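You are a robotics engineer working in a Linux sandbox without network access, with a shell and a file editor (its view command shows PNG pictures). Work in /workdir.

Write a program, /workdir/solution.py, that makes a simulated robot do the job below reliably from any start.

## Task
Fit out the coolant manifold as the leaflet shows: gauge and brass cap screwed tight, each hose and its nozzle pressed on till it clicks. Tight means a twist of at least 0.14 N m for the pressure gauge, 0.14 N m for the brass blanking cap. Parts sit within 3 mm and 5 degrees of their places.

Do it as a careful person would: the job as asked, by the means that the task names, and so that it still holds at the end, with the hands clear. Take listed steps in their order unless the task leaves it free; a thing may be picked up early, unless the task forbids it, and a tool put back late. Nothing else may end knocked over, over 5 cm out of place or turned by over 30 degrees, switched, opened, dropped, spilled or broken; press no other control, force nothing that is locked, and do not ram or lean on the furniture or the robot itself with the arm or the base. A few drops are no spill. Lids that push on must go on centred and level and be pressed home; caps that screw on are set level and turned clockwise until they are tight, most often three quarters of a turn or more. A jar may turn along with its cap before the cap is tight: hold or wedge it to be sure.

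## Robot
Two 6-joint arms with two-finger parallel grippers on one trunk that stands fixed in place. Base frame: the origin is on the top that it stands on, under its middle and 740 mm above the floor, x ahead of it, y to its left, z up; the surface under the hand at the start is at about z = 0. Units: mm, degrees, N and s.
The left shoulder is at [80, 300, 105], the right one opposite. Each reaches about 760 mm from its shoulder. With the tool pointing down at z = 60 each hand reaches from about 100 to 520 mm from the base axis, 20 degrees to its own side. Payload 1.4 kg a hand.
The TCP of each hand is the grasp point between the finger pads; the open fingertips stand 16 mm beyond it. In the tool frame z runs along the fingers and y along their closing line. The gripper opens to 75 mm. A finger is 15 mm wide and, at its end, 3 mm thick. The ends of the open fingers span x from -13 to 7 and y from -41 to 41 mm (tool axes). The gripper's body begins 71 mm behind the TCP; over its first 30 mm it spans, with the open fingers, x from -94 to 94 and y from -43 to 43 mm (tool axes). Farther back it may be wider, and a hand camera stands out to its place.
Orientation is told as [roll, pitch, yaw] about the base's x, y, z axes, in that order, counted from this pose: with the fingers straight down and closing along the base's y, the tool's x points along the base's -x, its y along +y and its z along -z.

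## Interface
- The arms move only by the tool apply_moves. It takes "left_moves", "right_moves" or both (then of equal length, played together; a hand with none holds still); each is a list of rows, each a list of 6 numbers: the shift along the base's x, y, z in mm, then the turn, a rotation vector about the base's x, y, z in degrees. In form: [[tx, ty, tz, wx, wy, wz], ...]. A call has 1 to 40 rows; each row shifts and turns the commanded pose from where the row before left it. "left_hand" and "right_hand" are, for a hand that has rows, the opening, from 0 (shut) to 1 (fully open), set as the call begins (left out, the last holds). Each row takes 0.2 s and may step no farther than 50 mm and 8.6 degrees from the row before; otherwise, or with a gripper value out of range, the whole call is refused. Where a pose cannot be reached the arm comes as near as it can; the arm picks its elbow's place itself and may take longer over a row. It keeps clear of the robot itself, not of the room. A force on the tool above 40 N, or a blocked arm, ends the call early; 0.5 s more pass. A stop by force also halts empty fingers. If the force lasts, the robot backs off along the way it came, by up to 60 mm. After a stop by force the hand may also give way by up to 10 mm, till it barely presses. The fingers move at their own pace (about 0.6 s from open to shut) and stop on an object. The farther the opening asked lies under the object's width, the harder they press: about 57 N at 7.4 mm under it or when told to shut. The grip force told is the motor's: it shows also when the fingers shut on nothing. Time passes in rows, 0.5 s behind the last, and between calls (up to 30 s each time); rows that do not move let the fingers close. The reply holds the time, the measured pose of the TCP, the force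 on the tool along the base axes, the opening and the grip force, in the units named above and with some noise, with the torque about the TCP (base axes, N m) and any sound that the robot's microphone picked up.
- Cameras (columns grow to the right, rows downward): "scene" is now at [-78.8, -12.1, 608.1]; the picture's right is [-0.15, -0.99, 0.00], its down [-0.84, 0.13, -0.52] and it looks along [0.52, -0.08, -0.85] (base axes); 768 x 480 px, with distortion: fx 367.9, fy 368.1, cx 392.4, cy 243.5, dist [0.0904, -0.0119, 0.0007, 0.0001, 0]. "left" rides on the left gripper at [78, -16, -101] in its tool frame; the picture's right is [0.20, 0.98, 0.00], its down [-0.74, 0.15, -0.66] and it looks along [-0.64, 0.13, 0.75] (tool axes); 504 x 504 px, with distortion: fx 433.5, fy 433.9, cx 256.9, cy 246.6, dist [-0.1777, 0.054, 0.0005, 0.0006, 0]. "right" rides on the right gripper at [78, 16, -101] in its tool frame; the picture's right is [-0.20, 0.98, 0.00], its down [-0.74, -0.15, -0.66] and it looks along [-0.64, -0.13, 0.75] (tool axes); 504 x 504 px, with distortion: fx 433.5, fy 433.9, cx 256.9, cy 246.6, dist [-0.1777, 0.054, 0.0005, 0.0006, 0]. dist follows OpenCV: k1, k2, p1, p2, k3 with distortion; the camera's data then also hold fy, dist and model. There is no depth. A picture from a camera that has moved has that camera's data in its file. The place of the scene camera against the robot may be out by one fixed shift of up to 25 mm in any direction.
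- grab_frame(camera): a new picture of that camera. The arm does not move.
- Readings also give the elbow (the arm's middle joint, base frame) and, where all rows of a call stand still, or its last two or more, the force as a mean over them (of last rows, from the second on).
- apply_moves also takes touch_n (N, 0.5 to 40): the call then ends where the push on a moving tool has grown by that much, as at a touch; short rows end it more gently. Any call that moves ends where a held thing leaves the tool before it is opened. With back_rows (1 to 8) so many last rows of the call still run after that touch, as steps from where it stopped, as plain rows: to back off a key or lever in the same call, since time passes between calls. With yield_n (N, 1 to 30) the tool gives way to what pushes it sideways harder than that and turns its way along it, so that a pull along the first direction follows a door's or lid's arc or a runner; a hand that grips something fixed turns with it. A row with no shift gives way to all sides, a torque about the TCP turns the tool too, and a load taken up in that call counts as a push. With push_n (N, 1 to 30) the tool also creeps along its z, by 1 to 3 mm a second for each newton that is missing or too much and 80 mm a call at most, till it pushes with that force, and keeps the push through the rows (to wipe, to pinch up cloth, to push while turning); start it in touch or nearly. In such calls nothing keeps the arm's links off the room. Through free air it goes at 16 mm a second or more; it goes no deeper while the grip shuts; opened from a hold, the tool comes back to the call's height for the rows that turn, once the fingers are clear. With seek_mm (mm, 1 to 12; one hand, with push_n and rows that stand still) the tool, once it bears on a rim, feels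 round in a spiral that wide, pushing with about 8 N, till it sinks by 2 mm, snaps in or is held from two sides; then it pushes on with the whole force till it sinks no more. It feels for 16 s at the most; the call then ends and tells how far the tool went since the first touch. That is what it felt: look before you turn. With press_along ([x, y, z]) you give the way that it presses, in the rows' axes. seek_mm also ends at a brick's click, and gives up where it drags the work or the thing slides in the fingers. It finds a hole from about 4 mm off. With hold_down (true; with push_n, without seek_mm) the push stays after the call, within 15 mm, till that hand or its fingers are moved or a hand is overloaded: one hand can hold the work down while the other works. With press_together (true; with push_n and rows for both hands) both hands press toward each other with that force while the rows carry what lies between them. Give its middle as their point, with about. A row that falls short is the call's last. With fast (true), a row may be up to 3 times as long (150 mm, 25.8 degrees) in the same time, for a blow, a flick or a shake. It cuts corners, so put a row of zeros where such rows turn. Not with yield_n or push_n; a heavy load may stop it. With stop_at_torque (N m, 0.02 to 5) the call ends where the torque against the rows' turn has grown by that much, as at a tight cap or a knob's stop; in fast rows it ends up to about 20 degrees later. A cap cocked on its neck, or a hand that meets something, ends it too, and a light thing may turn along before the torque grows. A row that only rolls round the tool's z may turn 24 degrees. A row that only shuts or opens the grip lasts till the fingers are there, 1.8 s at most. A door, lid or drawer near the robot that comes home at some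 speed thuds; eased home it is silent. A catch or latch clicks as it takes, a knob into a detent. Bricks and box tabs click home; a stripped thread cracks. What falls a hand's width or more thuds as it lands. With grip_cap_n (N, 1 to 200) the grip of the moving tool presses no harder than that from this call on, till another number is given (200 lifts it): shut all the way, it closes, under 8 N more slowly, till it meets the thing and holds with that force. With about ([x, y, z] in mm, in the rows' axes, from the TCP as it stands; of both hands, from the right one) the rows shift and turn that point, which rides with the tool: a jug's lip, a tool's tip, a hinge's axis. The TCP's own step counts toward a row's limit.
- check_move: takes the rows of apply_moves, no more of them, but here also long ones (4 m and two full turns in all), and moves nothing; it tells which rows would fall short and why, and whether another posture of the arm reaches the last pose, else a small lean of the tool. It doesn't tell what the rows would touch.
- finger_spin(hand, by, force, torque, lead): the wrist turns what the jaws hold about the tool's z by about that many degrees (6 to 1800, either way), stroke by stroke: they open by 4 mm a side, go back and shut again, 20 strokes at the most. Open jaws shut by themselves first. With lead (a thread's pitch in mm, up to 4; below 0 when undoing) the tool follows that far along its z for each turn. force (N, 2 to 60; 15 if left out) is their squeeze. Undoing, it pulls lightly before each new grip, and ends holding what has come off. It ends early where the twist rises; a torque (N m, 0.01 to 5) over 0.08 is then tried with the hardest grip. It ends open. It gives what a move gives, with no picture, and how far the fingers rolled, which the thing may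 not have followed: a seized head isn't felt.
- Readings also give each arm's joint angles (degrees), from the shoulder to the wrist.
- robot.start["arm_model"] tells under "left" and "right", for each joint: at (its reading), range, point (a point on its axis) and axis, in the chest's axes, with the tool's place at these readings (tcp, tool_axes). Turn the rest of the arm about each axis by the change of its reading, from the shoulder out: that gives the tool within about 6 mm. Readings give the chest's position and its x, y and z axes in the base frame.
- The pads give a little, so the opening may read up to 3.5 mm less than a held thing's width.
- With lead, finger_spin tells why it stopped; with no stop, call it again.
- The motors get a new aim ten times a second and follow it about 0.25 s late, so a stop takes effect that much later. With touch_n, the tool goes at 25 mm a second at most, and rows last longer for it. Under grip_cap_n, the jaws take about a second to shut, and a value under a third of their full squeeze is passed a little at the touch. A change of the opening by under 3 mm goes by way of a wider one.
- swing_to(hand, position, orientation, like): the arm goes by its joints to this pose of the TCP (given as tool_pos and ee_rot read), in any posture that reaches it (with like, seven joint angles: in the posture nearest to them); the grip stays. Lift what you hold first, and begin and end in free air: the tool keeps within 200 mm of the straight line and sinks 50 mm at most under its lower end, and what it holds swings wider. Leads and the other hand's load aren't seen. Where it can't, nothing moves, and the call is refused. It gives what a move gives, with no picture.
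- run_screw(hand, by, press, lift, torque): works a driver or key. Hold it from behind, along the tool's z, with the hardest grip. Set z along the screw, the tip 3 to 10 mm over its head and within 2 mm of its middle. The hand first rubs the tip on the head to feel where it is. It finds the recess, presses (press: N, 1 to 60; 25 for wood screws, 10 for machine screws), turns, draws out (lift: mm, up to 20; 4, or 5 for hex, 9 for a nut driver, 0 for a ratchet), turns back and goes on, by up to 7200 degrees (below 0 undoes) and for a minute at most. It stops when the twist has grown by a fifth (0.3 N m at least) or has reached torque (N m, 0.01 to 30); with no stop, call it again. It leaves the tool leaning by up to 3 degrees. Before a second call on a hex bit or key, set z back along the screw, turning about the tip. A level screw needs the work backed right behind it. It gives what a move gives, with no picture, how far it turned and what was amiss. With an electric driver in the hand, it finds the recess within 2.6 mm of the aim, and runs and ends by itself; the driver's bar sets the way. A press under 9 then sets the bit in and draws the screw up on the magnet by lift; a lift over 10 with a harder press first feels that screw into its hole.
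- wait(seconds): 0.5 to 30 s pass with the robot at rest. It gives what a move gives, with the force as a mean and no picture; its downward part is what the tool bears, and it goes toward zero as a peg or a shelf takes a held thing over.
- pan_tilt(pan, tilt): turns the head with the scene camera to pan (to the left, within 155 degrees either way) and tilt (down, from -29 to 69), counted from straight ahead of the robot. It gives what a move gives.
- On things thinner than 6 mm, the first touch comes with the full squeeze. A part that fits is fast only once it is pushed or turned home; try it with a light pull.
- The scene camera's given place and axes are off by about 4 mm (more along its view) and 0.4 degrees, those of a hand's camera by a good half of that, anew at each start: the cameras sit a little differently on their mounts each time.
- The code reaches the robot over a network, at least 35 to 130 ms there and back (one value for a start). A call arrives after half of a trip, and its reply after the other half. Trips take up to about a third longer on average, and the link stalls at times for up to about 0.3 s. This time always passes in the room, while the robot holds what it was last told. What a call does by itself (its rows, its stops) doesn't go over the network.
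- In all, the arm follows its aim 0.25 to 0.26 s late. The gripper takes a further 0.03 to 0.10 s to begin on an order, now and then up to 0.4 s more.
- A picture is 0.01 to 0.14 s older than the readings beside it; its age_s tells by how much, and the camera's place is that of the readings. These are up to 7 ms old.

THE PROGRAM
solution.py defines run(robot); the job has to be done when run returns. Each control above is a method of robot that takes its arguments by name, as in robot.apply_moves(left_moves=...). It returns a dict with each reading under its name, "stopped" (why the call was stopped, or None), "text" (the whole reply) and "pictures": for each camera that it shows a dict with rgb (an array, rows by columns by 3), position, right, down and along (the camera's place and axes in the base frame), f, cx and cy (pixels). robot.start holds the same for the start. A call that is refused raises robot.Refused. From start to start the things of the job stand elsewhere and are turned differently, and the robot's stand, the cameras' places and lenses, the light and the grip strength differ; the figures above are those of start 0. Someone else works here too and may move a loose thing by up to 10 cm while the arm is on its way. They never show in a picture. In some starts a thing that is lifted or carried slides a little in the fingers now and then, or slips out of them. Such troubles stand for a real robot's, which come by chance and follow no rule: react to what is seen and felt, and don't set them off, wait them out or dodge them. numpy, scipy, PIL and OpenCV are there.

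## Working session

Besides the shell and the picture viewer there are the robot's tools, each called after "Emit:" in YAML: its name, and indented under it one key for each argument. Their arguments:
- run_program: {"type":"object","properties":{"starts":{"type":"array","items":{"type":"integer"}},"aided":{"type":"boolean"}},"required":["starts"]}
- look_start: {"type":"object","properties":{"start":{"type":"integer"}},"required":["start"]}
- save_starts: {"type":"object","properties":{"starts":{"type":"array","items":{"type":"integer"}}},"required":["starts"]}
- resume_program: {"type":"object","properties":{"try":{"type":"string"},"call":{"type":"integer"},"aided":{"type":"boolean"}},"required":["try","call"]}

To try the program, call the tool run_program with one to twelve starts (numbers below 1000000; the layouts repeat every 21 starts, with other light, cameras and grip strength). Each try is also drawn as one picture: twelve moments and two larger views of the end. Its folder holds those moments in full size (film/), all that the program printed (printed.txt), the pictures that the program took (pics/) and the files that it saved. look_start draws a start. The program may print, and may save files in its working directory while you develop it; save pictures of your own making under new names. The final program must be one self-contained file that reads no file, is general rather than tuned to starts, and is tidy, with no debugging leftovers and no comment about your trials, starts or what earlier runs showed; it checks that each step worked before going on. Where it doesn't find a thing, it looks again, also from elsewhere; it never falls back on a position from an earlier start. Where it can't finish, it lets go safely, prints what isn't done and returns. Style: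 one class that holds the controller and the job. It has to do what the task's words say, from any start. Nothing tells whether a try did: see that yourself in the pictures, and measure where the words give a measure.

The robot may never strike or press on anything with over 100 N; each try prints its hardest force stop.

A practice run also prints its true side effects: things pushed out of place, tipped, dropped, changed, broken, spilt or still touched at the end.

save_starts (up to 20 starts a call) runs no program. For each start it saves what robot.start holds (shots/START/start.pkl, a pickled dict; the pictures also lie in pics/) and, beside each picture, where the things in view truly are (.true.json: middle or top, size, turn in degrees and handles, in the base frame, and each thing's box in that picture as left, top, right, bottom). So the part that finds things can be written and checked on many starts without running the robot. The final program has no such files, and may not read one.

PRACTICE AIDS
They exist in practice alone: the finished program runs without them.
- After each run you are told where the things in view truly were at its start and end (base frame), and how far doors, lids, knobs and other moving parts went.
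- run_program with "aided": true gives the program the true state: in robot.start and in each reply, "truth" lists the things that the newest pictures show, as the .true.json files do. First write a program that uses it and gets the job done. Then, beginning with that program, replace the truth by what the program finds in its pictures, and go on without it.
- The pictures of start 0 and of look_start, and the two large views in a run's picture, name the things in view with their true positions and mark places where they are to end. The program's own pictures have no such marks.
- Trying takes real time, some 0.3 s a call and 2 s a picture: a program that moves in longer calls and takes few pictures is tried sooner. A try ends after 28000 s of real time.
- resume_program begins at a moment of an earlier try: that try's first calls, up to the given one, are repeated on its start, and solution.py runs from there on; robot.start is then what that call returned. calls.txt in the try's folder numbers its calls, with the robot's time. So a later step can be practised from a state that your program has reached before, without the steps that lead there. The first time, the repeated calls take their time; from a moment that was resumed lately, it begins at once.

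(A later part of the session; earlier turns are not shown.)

Emit:
run_program:
  starts: [151,172,193,147,148,149,150,152,153,154,155]
  aided: false

```text
start 151: the program ran to its end; ended at 900 s after 532 calls; force stops 0; side effects: none; picture: runs/049_start151/film.png
truly, at the start (base frame, mm): pressure gauge middle [458.0, 69.0, 17.0], turned -95.0 degrees; brass blanking cap middle [412.0, -292.0, 8.0], turned -34.0 degrees; long coolant hose middle [331.0, -26.0, 63.0], turned -70.0 degrees; medium coolant hose middle [280.0, -44.0, 49.0], turned -70.0 degrees; short coolant hose middle [348.0, -165.0, 25.0], turned 158.0 degrees; needle nozzle middle [231.0, -263.0, 20.0], turned -151.0 degrees; wide nozzle middle [125.0, -270.0, 14.0], turned 105.0 degrees; yellow collet middle [369.0, 182.0, 23.0], turned -90.0 degrees; coolant manifold leaflet middle [557.0, -260.0, 133.0], turned -94.0 degrees; blue collet middle [313.0, 182.0, 23.0], turned -90.0 degrees; tool holder leaflet middle [539.0, 400.0, 133.0], turned -90.0 degrees; ball stylus middle [369.0, 128.0, 47.0], turned -90.0 degrees; spot drill middle [313.0, 128.0, 43.0], turned -90.0 degrees; blue collet middle [257.0, 182.0, 23.0], turned -90.0 degrees; nozzle peg board middle [290.0, -425.0, 9.0], turned -90.0 degrees; collet block middle [285.0, 155.0, 9.0], turned -90.0 degrees
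truly, at the end (base frame, mm): pressure gauge middle [290.0, -120.0, 51.0], turned 176.0 degrees; brass blanking cap middle [290.0, -320.0, 42.0], turned 116.0 degrees; long coolant hose middle [290.0, -220.0, 89.0], turned -130.0 degrees; medium coolant hose middle [290.0, -178.0, 75.0], turned -131.0 degrees; short coolant hose middle [290.0, -262.0, 61.0], turned 147.0 degrees; needle nozzle middle [290.0, -220.0, 154.0], turned -71.0 degrees; shower nozzle middle [290.0, -178.0, 122.0], turned 111.0 degrees; wide nozzle middle [290.0, -262.0, 92.0], turned 4.0 degrees; tool holder leaflet middle [539.0, 400.0, 133.0], turned -90.0 degrees; blue collet middle [313.0, 182.0, 23.0], turned -90.0 degrees; yellow collet middle [369.0, 182.0, 23.0], turned -90.0 degrees; ball stylus middle [369.0, 128.0, 47.0], turned -90.0 degrees; spot drill middle [313.0, 128.0, 43.0], turned -90.0 degrees; coolant manifold leaflet middle [557.0, -260.0, 133.0], turned -94.0 degrees; blue collet middle [257.0, 182.0, 23.0], turned -90.0 degrees; engraving point middle [257.0, 128.0, 42.0], turned -90.0 degrees
The manifold is fitted out.

start 172: the program ran to its end; ended at 1190 s after 698 calls; force stops 0; side effects: none; picture: runs/049_start172/film.png
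truly, at the start (base frame, mm): pressure gauge middle [458.0, 69.0, 17.0], turned -95.0 degrees; brass blanking cap middle [412.0, -292.0, 8.0], turned -34.0 degrees; long coolant hose middle [331.0, -26.0, 63.0], turned -70.0 degrees; medium coolant hose middle [280.0, -44.0, 49.0], turned -70.0 degrees; short coolant hose middle [348.0, -165.0, 25.0], turned 158.0 degrees; needle nozzle middle [231.0, -263.0, 20.0], turned -151.0 degrees; wide nozzle middle [125.0, -270.0, 14.0], turned 105.0 degrees; yellow collet middle [369.0, 182.0, 23.0], turned -90.0 degrees; coolant manifold leaflet middle [557.0, -260.0, 133.0], turned -94.0 degrees; blue collet middle [313.0, 182.0, 23.0], turned -90.0 degrees; tool holder leaflet middle [539.0, 400.0, 133.0], turned -90.0 degrees; ball stylus middle [369.0, 128.0, 47.0], turned -90.0 degrees; spot drill middle [313.0, 128.0, 43.0], turned -90.0 degrees; blue collet middle [257.0, 182.0, 23.0], turned -90.0 degrees; nozzle peg board middle [290.0, -425.0, 9.0], turned -90.0 degrees; collet block middle [285.0, 155.0, 9.0], turned -90.0 degrees
truly, at the end (base frame, mm): pressure gauge middle [290.0, -120.0, 51.0], turned 165.0 degrees; brass blanking cap middle [290.0, -320.0, 42.0], turned -74.0 degrees; long coolant hose middle [290.0, -220.0, 89.0], turned 171.0 degrees; medium coolant hose middle [290.0, -178.0, 75.0], turned -91.0 degrees; short coolant hose middle [290.0, -262.0, 61.0], turned 118.0 degrees; needle nozzle middle [290.0, -220.0, 154.0], turned 114.0 degrees; shower nozzle middle [290.0, -178.0, 122.0], turned -157.0 degrees; wide nozzle middle [290.0, -262.0, 92.0], turned 5.0 degrees; tool holder leaflet middle [539.0, 400.0, 133.0], turned -90.0 degrees; blue collet middle [313.0, 182.0,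 23.0], turned -90.0 degrees; yellow collet middle [369.0, 182.0, 23.0], turned -90.0 degrees; ball stylus middle [369.0, 128.0, 47.0], turned -90.0 degrees; spot drill middle [313.0, 128.0, 43.0], turned -90.0 degrees; coolant manifold leaflet middle [557.0, -260.0, 133.0], turned -94.0 degrees; blue collet middle [257.0, 182.0, 23.0], turned -90.0 degrees; engraving point middle [257.0, 128.0, 42.0], turned -90.0 degrees
Setback in fit: it slipped out of the fingers
Setback in fit: the move was stopped: stopped in row 15 (right hand): the held thing left the tool; the commanded pose is now the measured one
The manifold is fitted out.

start 193: the program ran to its end; ended at 918 s after 536 calls; force stops 0; side effects: none; picture: runs/049_start193/film.png
truly, at the start (base frame, mm): pressure gauge middle [458.0, 69.0, 17.0], turned -95.0 degrees; brass blanking cap middle [412.0, -292.0, 8.0], turned -34.0 degrees; long coolant hose middle [331.0, -26.0, 63.0], turned -70.0 degrees; medium coolant hose middle [280.0, -44.0, 49.0], turned -70.0 degrees; short coolant hose middle [348.0, -165.0, 25.0], turned 158.0 degrees; needle nozzle middle [231.0, -263.0, 20.0], turned -151.0 degrees; wide nozzle middle [125.0, -270.0, 14.0], turned 105.0 degrees; yellow collet middle [369.0, 182.0, 23.0], turned -90.0 degrees; coolant manifold leaflet middle [557.0, -260.0, 133.0], turned -94.0 degrees; blue collet middle [313.0, 182.0, 23.0], turned -90.0 degrees; tool holder leaflet middle [539.0, 400.0, 133.0], turned -90.0 degrees; ball stylus middle [369.0, 128.0, 47.0], turned -90.0 degrees; spot drill middle [313.0, 128.0, 43.0], turned -90.0 degrees; blue collet middle [257.0, 182.0, 23.0], turned -90.0 degrees; nozzle peg board middle [290.0, -425.0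, 9.0], turned -90.0 degrees; collet block middle [285.0, 155.0, 9.0], turned -90.0 degrees
truly, at the end (base frame, mm): pressure gauge middle [290.0, -120.0, 51.0], turned -144.0 degrees; brass blanking cap middle [290.0, -320.0, 42.0], turned 106.0 degrees; long coolant hose middle [290.0, -220.0, 89.0], turned 171.0 degrees; medium coolant hose middle [290.0, -178.0, 75.0], turned -130.0 degrees; short coolant hose middle [290.0, -262.0, 61.0], turned 129.0 degrees; needle nozzle middle [290.0, -220.0, 154.0], turned -121.0 degrees; shower nozzle middle [290.0, -178.0, 122.0], turned 118.0 degrees; wide nozzle middle [290.0, -262.0, 92.0], turned 5.0 degrees; tool holder leaflet middle [539.0, 400.0, 133.0], turned -90.0 degrees; blue collet middle [313.0, 182.0, 23.0], turned -90.0 degrees; yellow collet middle [369.0, 182.0, 23.0], turned -90.0 degrees; spot drill middle [313.0, 128.0, 43.0], turned -90.0 degrees; ball stylus middle [369.0, 128.0, 47.0], turned -90.0 degrees; coolant manifold leaflet middle [557.0, -260.0, 133.0], turned -94.0 degrees; blue collet middle [257.0, 182.0, 23.0], turned -90.0 degrees; engraving point middle [257.0, 128.0, 42.0], turned -90.0 degrees
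The manifold is fitted out.

start 147: the program ran to its end; ended at 719 s after 441 calls; force stops 0; side effects: none; picture: runs/049_start147/film.png
truly, at the start (base frame, mm): pressure gauge middle [188.0, -225.0, 17.0], turned 12.0 degrees; brass blanking cap middle [420.0, -483.0, 8.0], turned -177.0 degrees; long coolant hose middle [432.0, 16.0, 63.0], turned -67.0 degrees; medium coolant hose middle [383.0, -5.0, 49.0], turned -67.0 degrees; short coolant hose middle [399.0, -161.0, 25.0], turned 22.0 degrees; needle nozzle middle [420.0, -353.0, 20.0], turned 165.0 degrees; shower nozzle middle [306.0, -199.0, 16.0], turned 20.0 degrees; wide nozzle middle [198.0, -289.0, 14.0], turned 86.0 degrees; yellow collet middle [419.0, 182.0, 23.0], turned -90.0 degrees; blue collet middle [363.0, 182.0, 23.0], turned -90.0 degrees; blue collet middle [307.0, 182.0, 23.0], turned -90.0 degrees; knurled collet nut middle [255.0, 289.0, 11.0], turned -90.0 degrees; nozzle peg board middle [340.0, -425.0, 9.0], turned -90.0 degrees; ball stylus middle [419.0, 128.0, 47.0], turned -90.0 degrees; spot drill middle [363.0, 128.0, 43.0], turned -90.0 degrees; collet block middle [335.0, 155.0, 9.0], turned -90.0 degrees
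truly, at the end (base frame, mm): pressure gauge middle [340.0, -120.0, 51.0], turned 83.0 degrees; brass blanking cap middle [340.0, -320.0, 42.0], turned 153.0 degrees; long coolant hose middle [340.0, -220.0, 89.0], turned -68.0 degrees; medium coolant hose middle [340.0, -178.0, 75.0], turned -97.0 degrees; short coolant hose middle [340.0, -262.0, 61.0], turned 12.0 degrees; needle nozzle middle [340.0, -220.0, 154.0], turned 156.0 degrees; shower nozzle middle [340.0, -178.0, 122.0], turned -11.0 degrees; wide nozzle middle [340.0, -262.0, 92.0], turned -13.0 degrees; blue collet middle [363.0, 182.0, 23.0], turned -90.0 degrees; blue collet middle [307.0, 182.0, 23.0], turned -90.0 degrees; spot drill middle [363.0, 128.0, 43.0], turned -90.0 degrees; knurled collet nut middle [255.0, 289.0, 11.0], turned -90.0 degrees; edge finder middle [251.0, 128.0, 45.0], turned -90.0 degrees; engraving point middle [307.0, 128.0, 42.0], turned -90.0 degrees; yellow collet middle [419.0, 182.0, 23.0], turned -90.0 degrees; yellow collet middle [251.0, 182.0, 23.0], turned -90.0 degrees
The manifold is fitted out.

start 148: the program ran to its end; ended at 745 s after 464 calls; force stops 0; side effects: none; picture: runs/049_start148/film.png
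truly, at the start (base frame, mm): pressure gauge middle [187.0, -47.0, 17.0], turned -102.0 degrees; brass blanking cap middle [419.0, -242.0, 8.0], turned -146.0 degrees; long coolant hose middle [424.0, -58.0, 63.0], turned -103.0 degrees; medium coolant hose middle [371.0, -46.0, 49.0], turned -103.0 degrees; short coolant hose middle [132.0, -12.0, 25.0], turned -122.0 degrees; needle nozzle middle [427.0, -303.0, 20.0], turned 18.0 degrees; wide nozzle middle [298.0, -221.0, 14.0], turned 149.0 degrees; yellow collet middle [419.0, 182.0, 23.0], turned -90.0 degrees; blue collet middle [363.0, 182.0, 23.0], turned -90.0 degrees; blue collet middle [307.0, 182.0, 23.0], turned -90.0 degrees; knurled collet nut middle [255.0, 289.0, 11.0], turned -90.0 degrees; nozzle peg board middle [340.0, -425.0, 9.0], turned -90.0 degrees; ball stylus middle [419.0, 128.0, 47.0], turned -90.0 degrees; knurled collet nut middle [255.0, 363.0, 11.0], turned -90.0 degrees; spot drill middle [363.0, 128.0, 43.0], turned -90.0 degrees; collet block middle [335.0, 155.0, 9.0], turned -90.0 degrees
truly, at the end (base frame, mm): pressure gauge middle [340.0, -120.0, 51.0], turned -172.0 degrees; brass blanking cap middle [340.0, -320.0, 42.0], turned -27.0 degrees; long coolant hose middle [340.0, -220.0, 89.0], turned -162.0 degrees; medium coolant hose middle [340.0, -178.0, 75.0], turned 97.0 degrees; short coolant hose middle [340.0, -262.0, 61.0], turned -103.0 degrees; needle nozzle middle [340.0, -220.0, 154.0], turned -22.0 degrees; shower nozzle middle [340.0, -178.0, 122.0], turned -101.0 degrees; wide nozzle middle [340.0, -262.0, 92.0], turned -122.0 degrees; coolant manifold leaflet middle [592.0, -241.0, 133.0], turned -87.0 degrees; blue collet middle [363.0, 182.0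, 23.0], turned -90.0 degrees; blue collet middle [307.0, 182.0, 23.0], turned -90.0 degrees; spot drill middle [363.0, 128.0, 43.0], turned -90.0 degrees; knurled collet nut middle [255.0, 289.0, 11.0], turned -90.0 degrees; edge finder middle [251.0, 128.0, 45.0], turned -90.0 degrees; nozzle peg board middle [340.0, -425.0, 9.0], turned -90.0 degrees; yellow collet middle [419.0, 182.0, 23.0], turned -90.0 degrees
The manifold is fitted out.

start 149: the program ran to its end; ended at 807 s after 519 calls; force stops 0; side effects: none; picture: runs/049_start149/film.png
truly, at the start (base frame, mm): pressure gauge middle [436.0, -100.0, 17.0], turned -51.0 degrees; brass blanking cap middle [414.0, -241.0, 8.0], turned -37.0 degrees; long coolant hose middle [289.0, -25.0, 63.0], turned -61.0 degrees; medium coolant hose middle [241.0, -51.0, 49.0], turned -61.0 degrees; short coolant hose middle [245.0, -188.0, 25.0], turned 161.0 degrees; shower nozzle middle [227.0, -267.0, 16.0], turned -132.0 degrees; yellow collet middle [419.0, 182.0, 23.0], turned -90.0 degrees; blue collet middle [363.0, 182.0, 23.0], turned -90.0 degrees; blue collet middle [307.0, 182.0, 23.0], turned -90.0 degrees; knurled collet nut middle [255.0, 289.0, 11.0], turned -90.0 degrees; nozzle peg board middle [340.0, -425.0, 9.0], turned -90.0 degrees; ball stylus middle [419.0, 128.0, 47.0], turned -90.0 degrees; spot drill middle [363.0, 128.0, 43.0], turned -90.0 degrees; knurled collet nut middle [255.0, 363.0, 11.0], turned -90.0 degrees; collet block middle [335.0, 155.0, 9.0], turned -90.0 degrees; engraving point middle [307.0, 128.0, 42.0], turned -90.0 degrees
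truly, at the end (base frame, mm): pressure gauge middle [340.0, -120.0, 51.0], turned 118.0 degrees; brass blanking cap middle [340.0, -320.0, 42.0], turned 83.0 degrees; long coolant hose middle [340.0, -220.0, 89.0], turned -61.0 degrees; medium coolant hose middle [340.0, -178.0, 75.0], turned -101.0 degrees; short coolant hose middle [340.0, -262.0, 61.0], turned 151.0 degrees; needle nozzle middle [340.0, -220.0, 154.0], turned -11.0 degrees; shower nozzle middle [340.0, -178.0, 122.0], turned -120.0 degrees; wide nozzle middle [340.0, -262.0, 92.0], turned 95.0 degrees; blue collet middle [363.0, 182.0, 23.0], turned -90.0 degrees; blue collet middle [307.0, 182.0, 23.0], turned -90.0 degrees; spot drill middle [363.0, 128.0, 43.0], turned -90.0 degrees; knurled collet nut middle [255.0, 289.0, 11.0], turned -90.0 degrees; yellow collet middle [419.0, 182.0, 23.0], turned -90.0 degrees; edge finder middle [251.0, 128.0, 45.0], turned -90.0 degrees; engraving point middle [307.0, 128.0, 42.0], turned -90.0 degrees; ball stylus middle [419.0, 128.0, 47.0], turned -90.0 degrees
The manifold is fitted out.

start 150: the program ran to its end; ended at 764 s after 470 calls; force stops 0; side effects: none; picture: runs/049_start150/film.png
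truly, at the start (base frame, mm): pressure gauge middle [239.0, -349.0, 17.0], turned -4.0 degrees; brass blanking cap middle [235.0, -186.0, 8.0], turned -88.0 degrees; long coolant hose middle [421.0, -51.0, 63.0], turned -101.0 degrees; medium coolant hose middle [368.0, -41.0, 49.0], turned -101.0 degrees; short coolant hose middle [178.0, -135.0, 25.0], turned -49.0 degrees; needle nozzle middle [272.0, -267.0, 20.0], turned 138.0 degrees; shower nozzle middle [443.0, -166.0, 16.0], turned -111.0 degrees; wide nozzle middle [455.0, -257.0, 14.0], turned 166.0 degrees; yellow collet middle [419.0, 182.0, 23.0], turned -90.0 degrees; blue collet middle [363.0, 182.0, 23.0], turned -90.0 degrees; blue collet middle [307.0, 182.0, 23.0], turned -90.0 degrees; knurled collet nut middle [255.0, 289.0, 11.0], turned -90.0 degrees; nozzle peg board middle [340.0, -425.0, 9.0], turned -90.0 degrees; ball stylus middle [419.0, 128.0, 47.0], turned -90.0 degrees; spot drill middle [363.0, 128.0, 43.0], turned -90.0 degrees; collet block middle [335.0, 155.0, 9.0], turned -90.0 degrees
truly, at the end (base frame, mm): pressure gauge middle [340.0, -120.0, 51.0], turned 16.0 degrees; brass blanking cap middle [340.0, -320.0, 42.0], turned -68.0 degrees; long coolant hose middle [340.0, -220.0, 89.0], turned 140.0 degrees; medium coolant hose middle [340.0, -178.0, 75.0], turned 99.0 degrees; short coolant hose middle [340.0, -262.0, 61.0], turned 30.0 degrees; needle nozzle middle [340.0, -220.0, 154.0], turned -144.0 degrees; shower nozzle middle [340.0, -178.0, 122.0], turned 10.0 degrees; wide nozzle middle [340.0, -262.0, 92.0], turned -54.0 degrees; blue collet middle [363.0, 182.0, 23.0], turned -90.0 degrees; blue collet middle [307.0, 182.0, 23.0], turned -90.0 degrees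; spot drill middle [363.0, 128.0, 43.0], turned -90.0 degrees; knurled collet nut middle [255.0, 289.0, 11.0], turned -90.0 degrees; yellow collet middle [419.0, 182.0, 23.0], turned -90.0 degrees; edge finder middle [251.0, 128.0, 45.0], turned -90.0 degrees; engraving point middle [307.0, 128.0, 42.0], turned -90.0 degrees; ball stylus middle [419.0, 128.0, 47.0], turned -90.0 degrees
Setback in fit: it is not where it was
The manifold is fitted out.

start 152: the program ran to its end; ended at 1036 s after 602 calls; force stops 0; side effects: none; picture: runs/049_start152/film.png
truly, at the start (base frame, mm): pressure gauge middle [89.0, -47.0, 17.0], turned 144.0 degrees; brass blanking cap middle [119.0, -108.0, 8.0], turned -84.0 degrees; long coolant hose middle [374.0, -33.0, 63.0], turned -89.0 degrees; medium coolant hose middle [320.0, -34.0, 49.0], turned -89.0 degrees; short coolant hose middle [443.0, 69.0, 25.0], turned 100.0 degrees; needle nozzle middle [359.0, -113.0, 20.0], turned 88.0 degrees; shower nozzle middle [371.0, -352.0, 16.0], turned 122.0 degrees; wide nozzle middle [348.0, -188.0, 14.0], turned 2.0 degrees; coolant manifold leaflet middle [540.0, -238.0, 133.0], turned -84.0 degrees; yellow collet middle [369.0, 182.0, 23.0], turned -90.0 degrees; blue collet middle [313.0, 182.0, 23.0], turned -90.0 degrees; tool holder leaflet middle [539.0, 400.0, 133.0], turned -90.0 degrees; ball stylus middle [369.0, 128.0, 47.0], turned -90.0 degrees; spot drill middle [313.0, 128.0, 43.0], turned -90.0 degrees; blue collet middle [257.0, 182.0, 23.0], turned -90.0 degrees; nozzle peg board middle [290.0, -425.0, 9.0], turned -90.0 degrees
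truly, at the end (base frame, mm): pressure gauge middle [290.0, -120.0, 51.0], turned -146.0 degrees; brass blanking cap middle [290.0, -320.0, 42.0], turned -148.0 degrees; long coolant hose middle [290.0, -220.0, 89.0], turned -139.0 degrees; medium coolant hose middle [290.0, -178.0, 75.0], turned -130.0 degrees; short coolant hose middle [290.0, -262.0, 61.0], turned 135.0 degrees; needle nozzle middle [290.0, -220.0, 154.0], turned 1.0 degrees; shower nozzle middle [290.0, -178.0, 122.0], turned -79.0 degrees; wide nozzle middle [290.0, -262.0, 92.0], turned 180.0 degrees; tool holder leaflet middle [539.0, 400.0, 133.0], turned -90.0 degrees; blue collet middle [313.0, 182.0, 23.0], turned -90.0 degrees; yellow collet middle [369.0, 182.0, 23.0], turned -90.0 degrees; ball stylus middle [369.0, 128.0, 47.0], turned -90.0 degrees; spot drill middle [313.0, 128.0, 43.0], turned -90.0 degrees; coolant manifold leaflet middle [540.0, -238.0, 133.0], turned -84.0 degrees; blue collet middle [257.0, 182.0, 23.0], turned -90.0 degrees; engraving point middle [257.0, 128.0, 42.0], turned -90.0 degrees
Setback in fit: the move was stopped: stopped in row 10 (right hand): the held thing left the tool; the commanded pose is now the measured one
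Setback in fit: the move was stopped: stopped in row 8 (right hand): the held thing left the tool; the commanded pose is now the measured one
Setback in fit: out of reach
The manifold is fitted out.

start 153: the program ran to its end; ended at 837 s after 525 calls; force stops 0; side effects: none; picture: runs/049_start153/film.png
truly, at the start (base frame, mm): pressure gauge middle [445.0, -71.0, 17.0], turned -3.0 degrees; long coolant hose middle [305.0, -44.0, 63.0], turned -73.0 degrees; medium coolant hose middle [254.0, -60.0, 49.0], turned -73.0 degrees; short coolant hose middle [247.0, -154.0, 25.0], turned 8.0 degrees; shower nozzle middle [232.0, -255.0, 16.0], turned -50.0 degrees; wide nozzle middle [279.0, -343.0, 14.0], turned -128.0 degrees; yellow collet middle [419.0, 182.0, 23.0], turned -90.0 degrees; blue collet middle [363.0, 182.0, 23.0], turned -90.0 degrees; blue collet middle [307.0, 182.0, 23.0], turned -90.0 degrees; knurled collet nut middle [255.0, 289.0, 11.0], turned -90.0 degrees; nozzle peg board middle [340.0, -425.0, 9.0], turned -90.0 degrees; ball stylus middle [419.0, 128.0, 47.0], turned -90.0 degrees; spot drill middle [363.0, 128.0, 43.0], turned -90.0 degrees; knurled collet nut middle [255.0, 363.0, 11.0], turned -90.0 degrees; collet block middle [335.0, 155.0, 9.0], turned -90.0 degrees; yellow collet middle [251.0, 182.0, 23.0], turned -90.0 degrees
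truly, at the end (base frame, mm): pressure gauge middle [340.0, -120.0, 51.0], turned -84.0 degrees; brass blanking cap middle [340.0, -320.0, 42.0], turned 35.0 degrees; long coolant hose middle [340.0, -220.0, 89.0], turned 168.0 degrees; medium coolant hose middle [340.0, -178.0, 75.0], turned -123.0 degrees; short coolant hose middle [340.0, -262.0, 61.0], turned 97.0 degrees; needle nozzle middle [340.0, -220.0, 154.0], turned 106.0 degrees; shower nozzle middle [340.0, -178.0, 122.0], turned -50.0 degrees; wide nozzle middle [340.0, -262.0, 92.0], turned 11.0 degrees; blue collet middle [307.0, 182.0, 23.0], turned -90.0 degrees; blue collet middle [363.0, 182.0, 23.0], turned -90.0 degrees; spot drill middle [363.0, 128.0, 43.0], turned -90.0 degrees; edge finder middle [251.0, 128.0, 45.0], turned -90.0 degrees; knurled collet nut middle [255.0, 289.0, 11.0], turned -90.0 degrees; engraving point middle [307.0, 128.0, 42.0], turned -90.0 degrees; yellow collet middle [251.0, 182.0, 23.0], turned -90.0 degrees; yellow collet middle [419.0, 182.0, 23.0], turned -90.0 degrees
Setback in fit: no free way
The manifold is fitted out.

start 154: the program ran to its end; ended at 827 s after 501 calls; force stops 0; side effects: none; picture: runs/049_start154/film.png
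truly, at the start (base frame, mm): pressure gauge middle [128.0, -121.0, 17.0], turned -83.0 degrees; brass blanking cap middle [208.0, -434.0, 14.0], turned -17.0 degrees; long coolant hose middle [290.0, -43.0, 63.0], turned -91.0 degrees; medium coolant hose middle [236.0, -42.0, 49.0], turned -91.0 degrees; short coolant hose middle [233.0, -205.0, 25.0], turned 5.0 degrees; needle nozzle middle [336.0, -502.0, 20.0], turned 111.0 degrees; shower nozzle middle [381.0, -514.0, 16.0], turned 152.0 degrees; wide nozzle middle [366.0, -270.0, 14.0], turned -63.0 degrees; yellow collet middle [369.0, 182.0, 23.0], turned -90.0 degrees; blue collet middle [313.0, 182.0, 23.0], turned -90.0 degrees; tool holder leaflet middle [539.0, 400.0, 133.0], turned -90.0 degrees; ball stylus middle [369.0, 128.0, 47.0], turned -90.0 degrees; blue collet middle [257.0, 182.0, 23.0], turned -90.0 degrees; spot drill middle [313.0, 128.0, 43.0], turned -90.0 degrees; collet block middle [285.0, 155.0, 9.0], turned -90.0 degrees; engraving point middle [257.0, 128.0, 42.0], turned -90.0 degrees
truly, at the end (base frame, mm): pressure gauge middle [290.0, -120.0, 51.0], turned -123.0 degrees; brass blanking cap middle [290.0, -320.0, 42.0], turned -142.0 degrees; long coolant hose middle [290.0, -220.0, 89.0], turned -140.0 degrees; medium coolant hose middle [290.0, -178.0, 75.0], turned -91.0 degrees; short coolant hose middle [290.0, -262.0, 61.0], turned 94.0 degrees; needle nozzle middle [290.0, -220.0, 154.0], turned 141.0 degrees; shower nozzle middle [290.0, -178.0, 122.0], turned 172.0 degrees; wide nozzle middle [290.0, -262.0, 92.0], turned 106.0 degrees; tool holder leaflet middle [539.0, 400.0, 133.0], turned -90.0 degrees; coolant manifold leaflet middle [555.0, -193.0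, 133.0], turned -93.0 degrees; blue collet middle [313.0, 182.0, 23.0], turned -90.0 degrees; yellow collet middle [369.0, 182.0, 23.0], turned -90.0 degrees; ball stylus middle [369.0, 128.0, 47.0], turned -90.0 degrees; spot drill middle [313.0, 128.0, 43.0], turned -90.0 degrees; blue collet middle [257.0, 182.0, 23.0], turned -90.0 degrees; engraving point middle [257.0, 128.0, 42.0], turned -90.0 degrees
The manifold is fitted out.

start 155: the program ran to its end; ended at 1181 s after 736 calls; force stops 0; side effects: none; picture: runs/049_start155/film.png
truly, at the start (base frame, mm): pressure gauge middle [426.0, -109.0, 17.0], turned -109.0 degrees; brass blanking cap middle [240.0, -246.0, 8.0], turned 65.0 degrees; long coolant hose middle [532.0, 121.0, 63.0], turned -76.0 degrees; medium coolant hose middle [480.0, 108.0, 49.0], turned -76.0 degrees; short coolant hose middle [210.0, -75.0, 25.0], turned 147.0 degrees; needle nozzle middle [412.0, -167.0, 20.0], turned 18.0 degrees; shower nozzle middle [224.0, -149.0, 16.0], turned -69.0 degrees; wide nozzle middle [288.0, -205.0, 14.0], turned -86.0 degrees; yellow collet middle [419.0, 282.0, 23.0], turned -90.0 degrees; blue collet middle [363.0, 282.0, 23.0], turned -90.0 degrees; ball stylus middle [419.0, 228.0, 47.0], turned -90.0 degrees; spot drill middle [363.0, 228.0, 43.0], turned -90.0 degrees; blue collet middle [307.0, 282.0, 23.0], turned -90.0 degrees; collet block middle [335.0, 255.0, 9.0], turned -90.0 degrees; nozzle peg board middle [340.0, -325.0, 9.0], turned -90.0 degrees; engraving point middle [307.0, 228.0, 42.0], turned -90.0 degrees
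truly, at the end (base frame, mm): pressure gauge middle [340.0, -20.0, 51.0], turned -62.0 degrees; brass blanking cap middle [340.0, -220.0, 42.0], turned -175.0 degrees; long coolant hose middle [340.0, -120.0, 89.0], turned -76.0 degrees; medium coolant hose middle [340.0, -78.0, 75.0], turned -103.0 degrees; short coolant hose middle [340.0, -162.0, 61.0], turned 73.0 degrees; needle nozzle middle [340.0, -120.0, 154.0], turned -62.0 degrees; shower nozzle middle [340.0, -78.0, 122.0], turned 177.0 degrees; wide nozzle middle [340.0, -162.0, 92.0], turned -7.0 degrees; spot drill middle [363.0, 228.0, 43.0], turned -90.0 degrees; ball stylus middle [419.0, 228.0, 47.0], turned -90.0 degrees; engraving point middle [307.0, 228.0, 42.0], turned -90.0 degrees; edge finder middle [251.0, 228.0, 45.0], turned -90.0 degrees; blue collet middle [363.0, 282.0, 23.0], turned -90.0 degrees; blue collet middle [307.0, 282.0, 23.0], turned -90.0 degrees; yellow collet middle [419.0, 282.0, 23.0], turned -90.0 degrees; yellow collet middle [251.0, 282.0, 23.0], turned -90.0 degrees
Setback in fit: the move was stopped: stopped in row 20 (right hand): the held thing left the tool; the commanded pose is now the measured one
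Setback in fit: the move was stopped: stopped in row 9 (right hand): the held thing left the tool; the commanded pose is now the measured one
Setback in fit: the move was stopped: stopped in row 10 (right hand): the held thing left the tool; the commanded pose is now the measured one
The manifold is fitted out.
```

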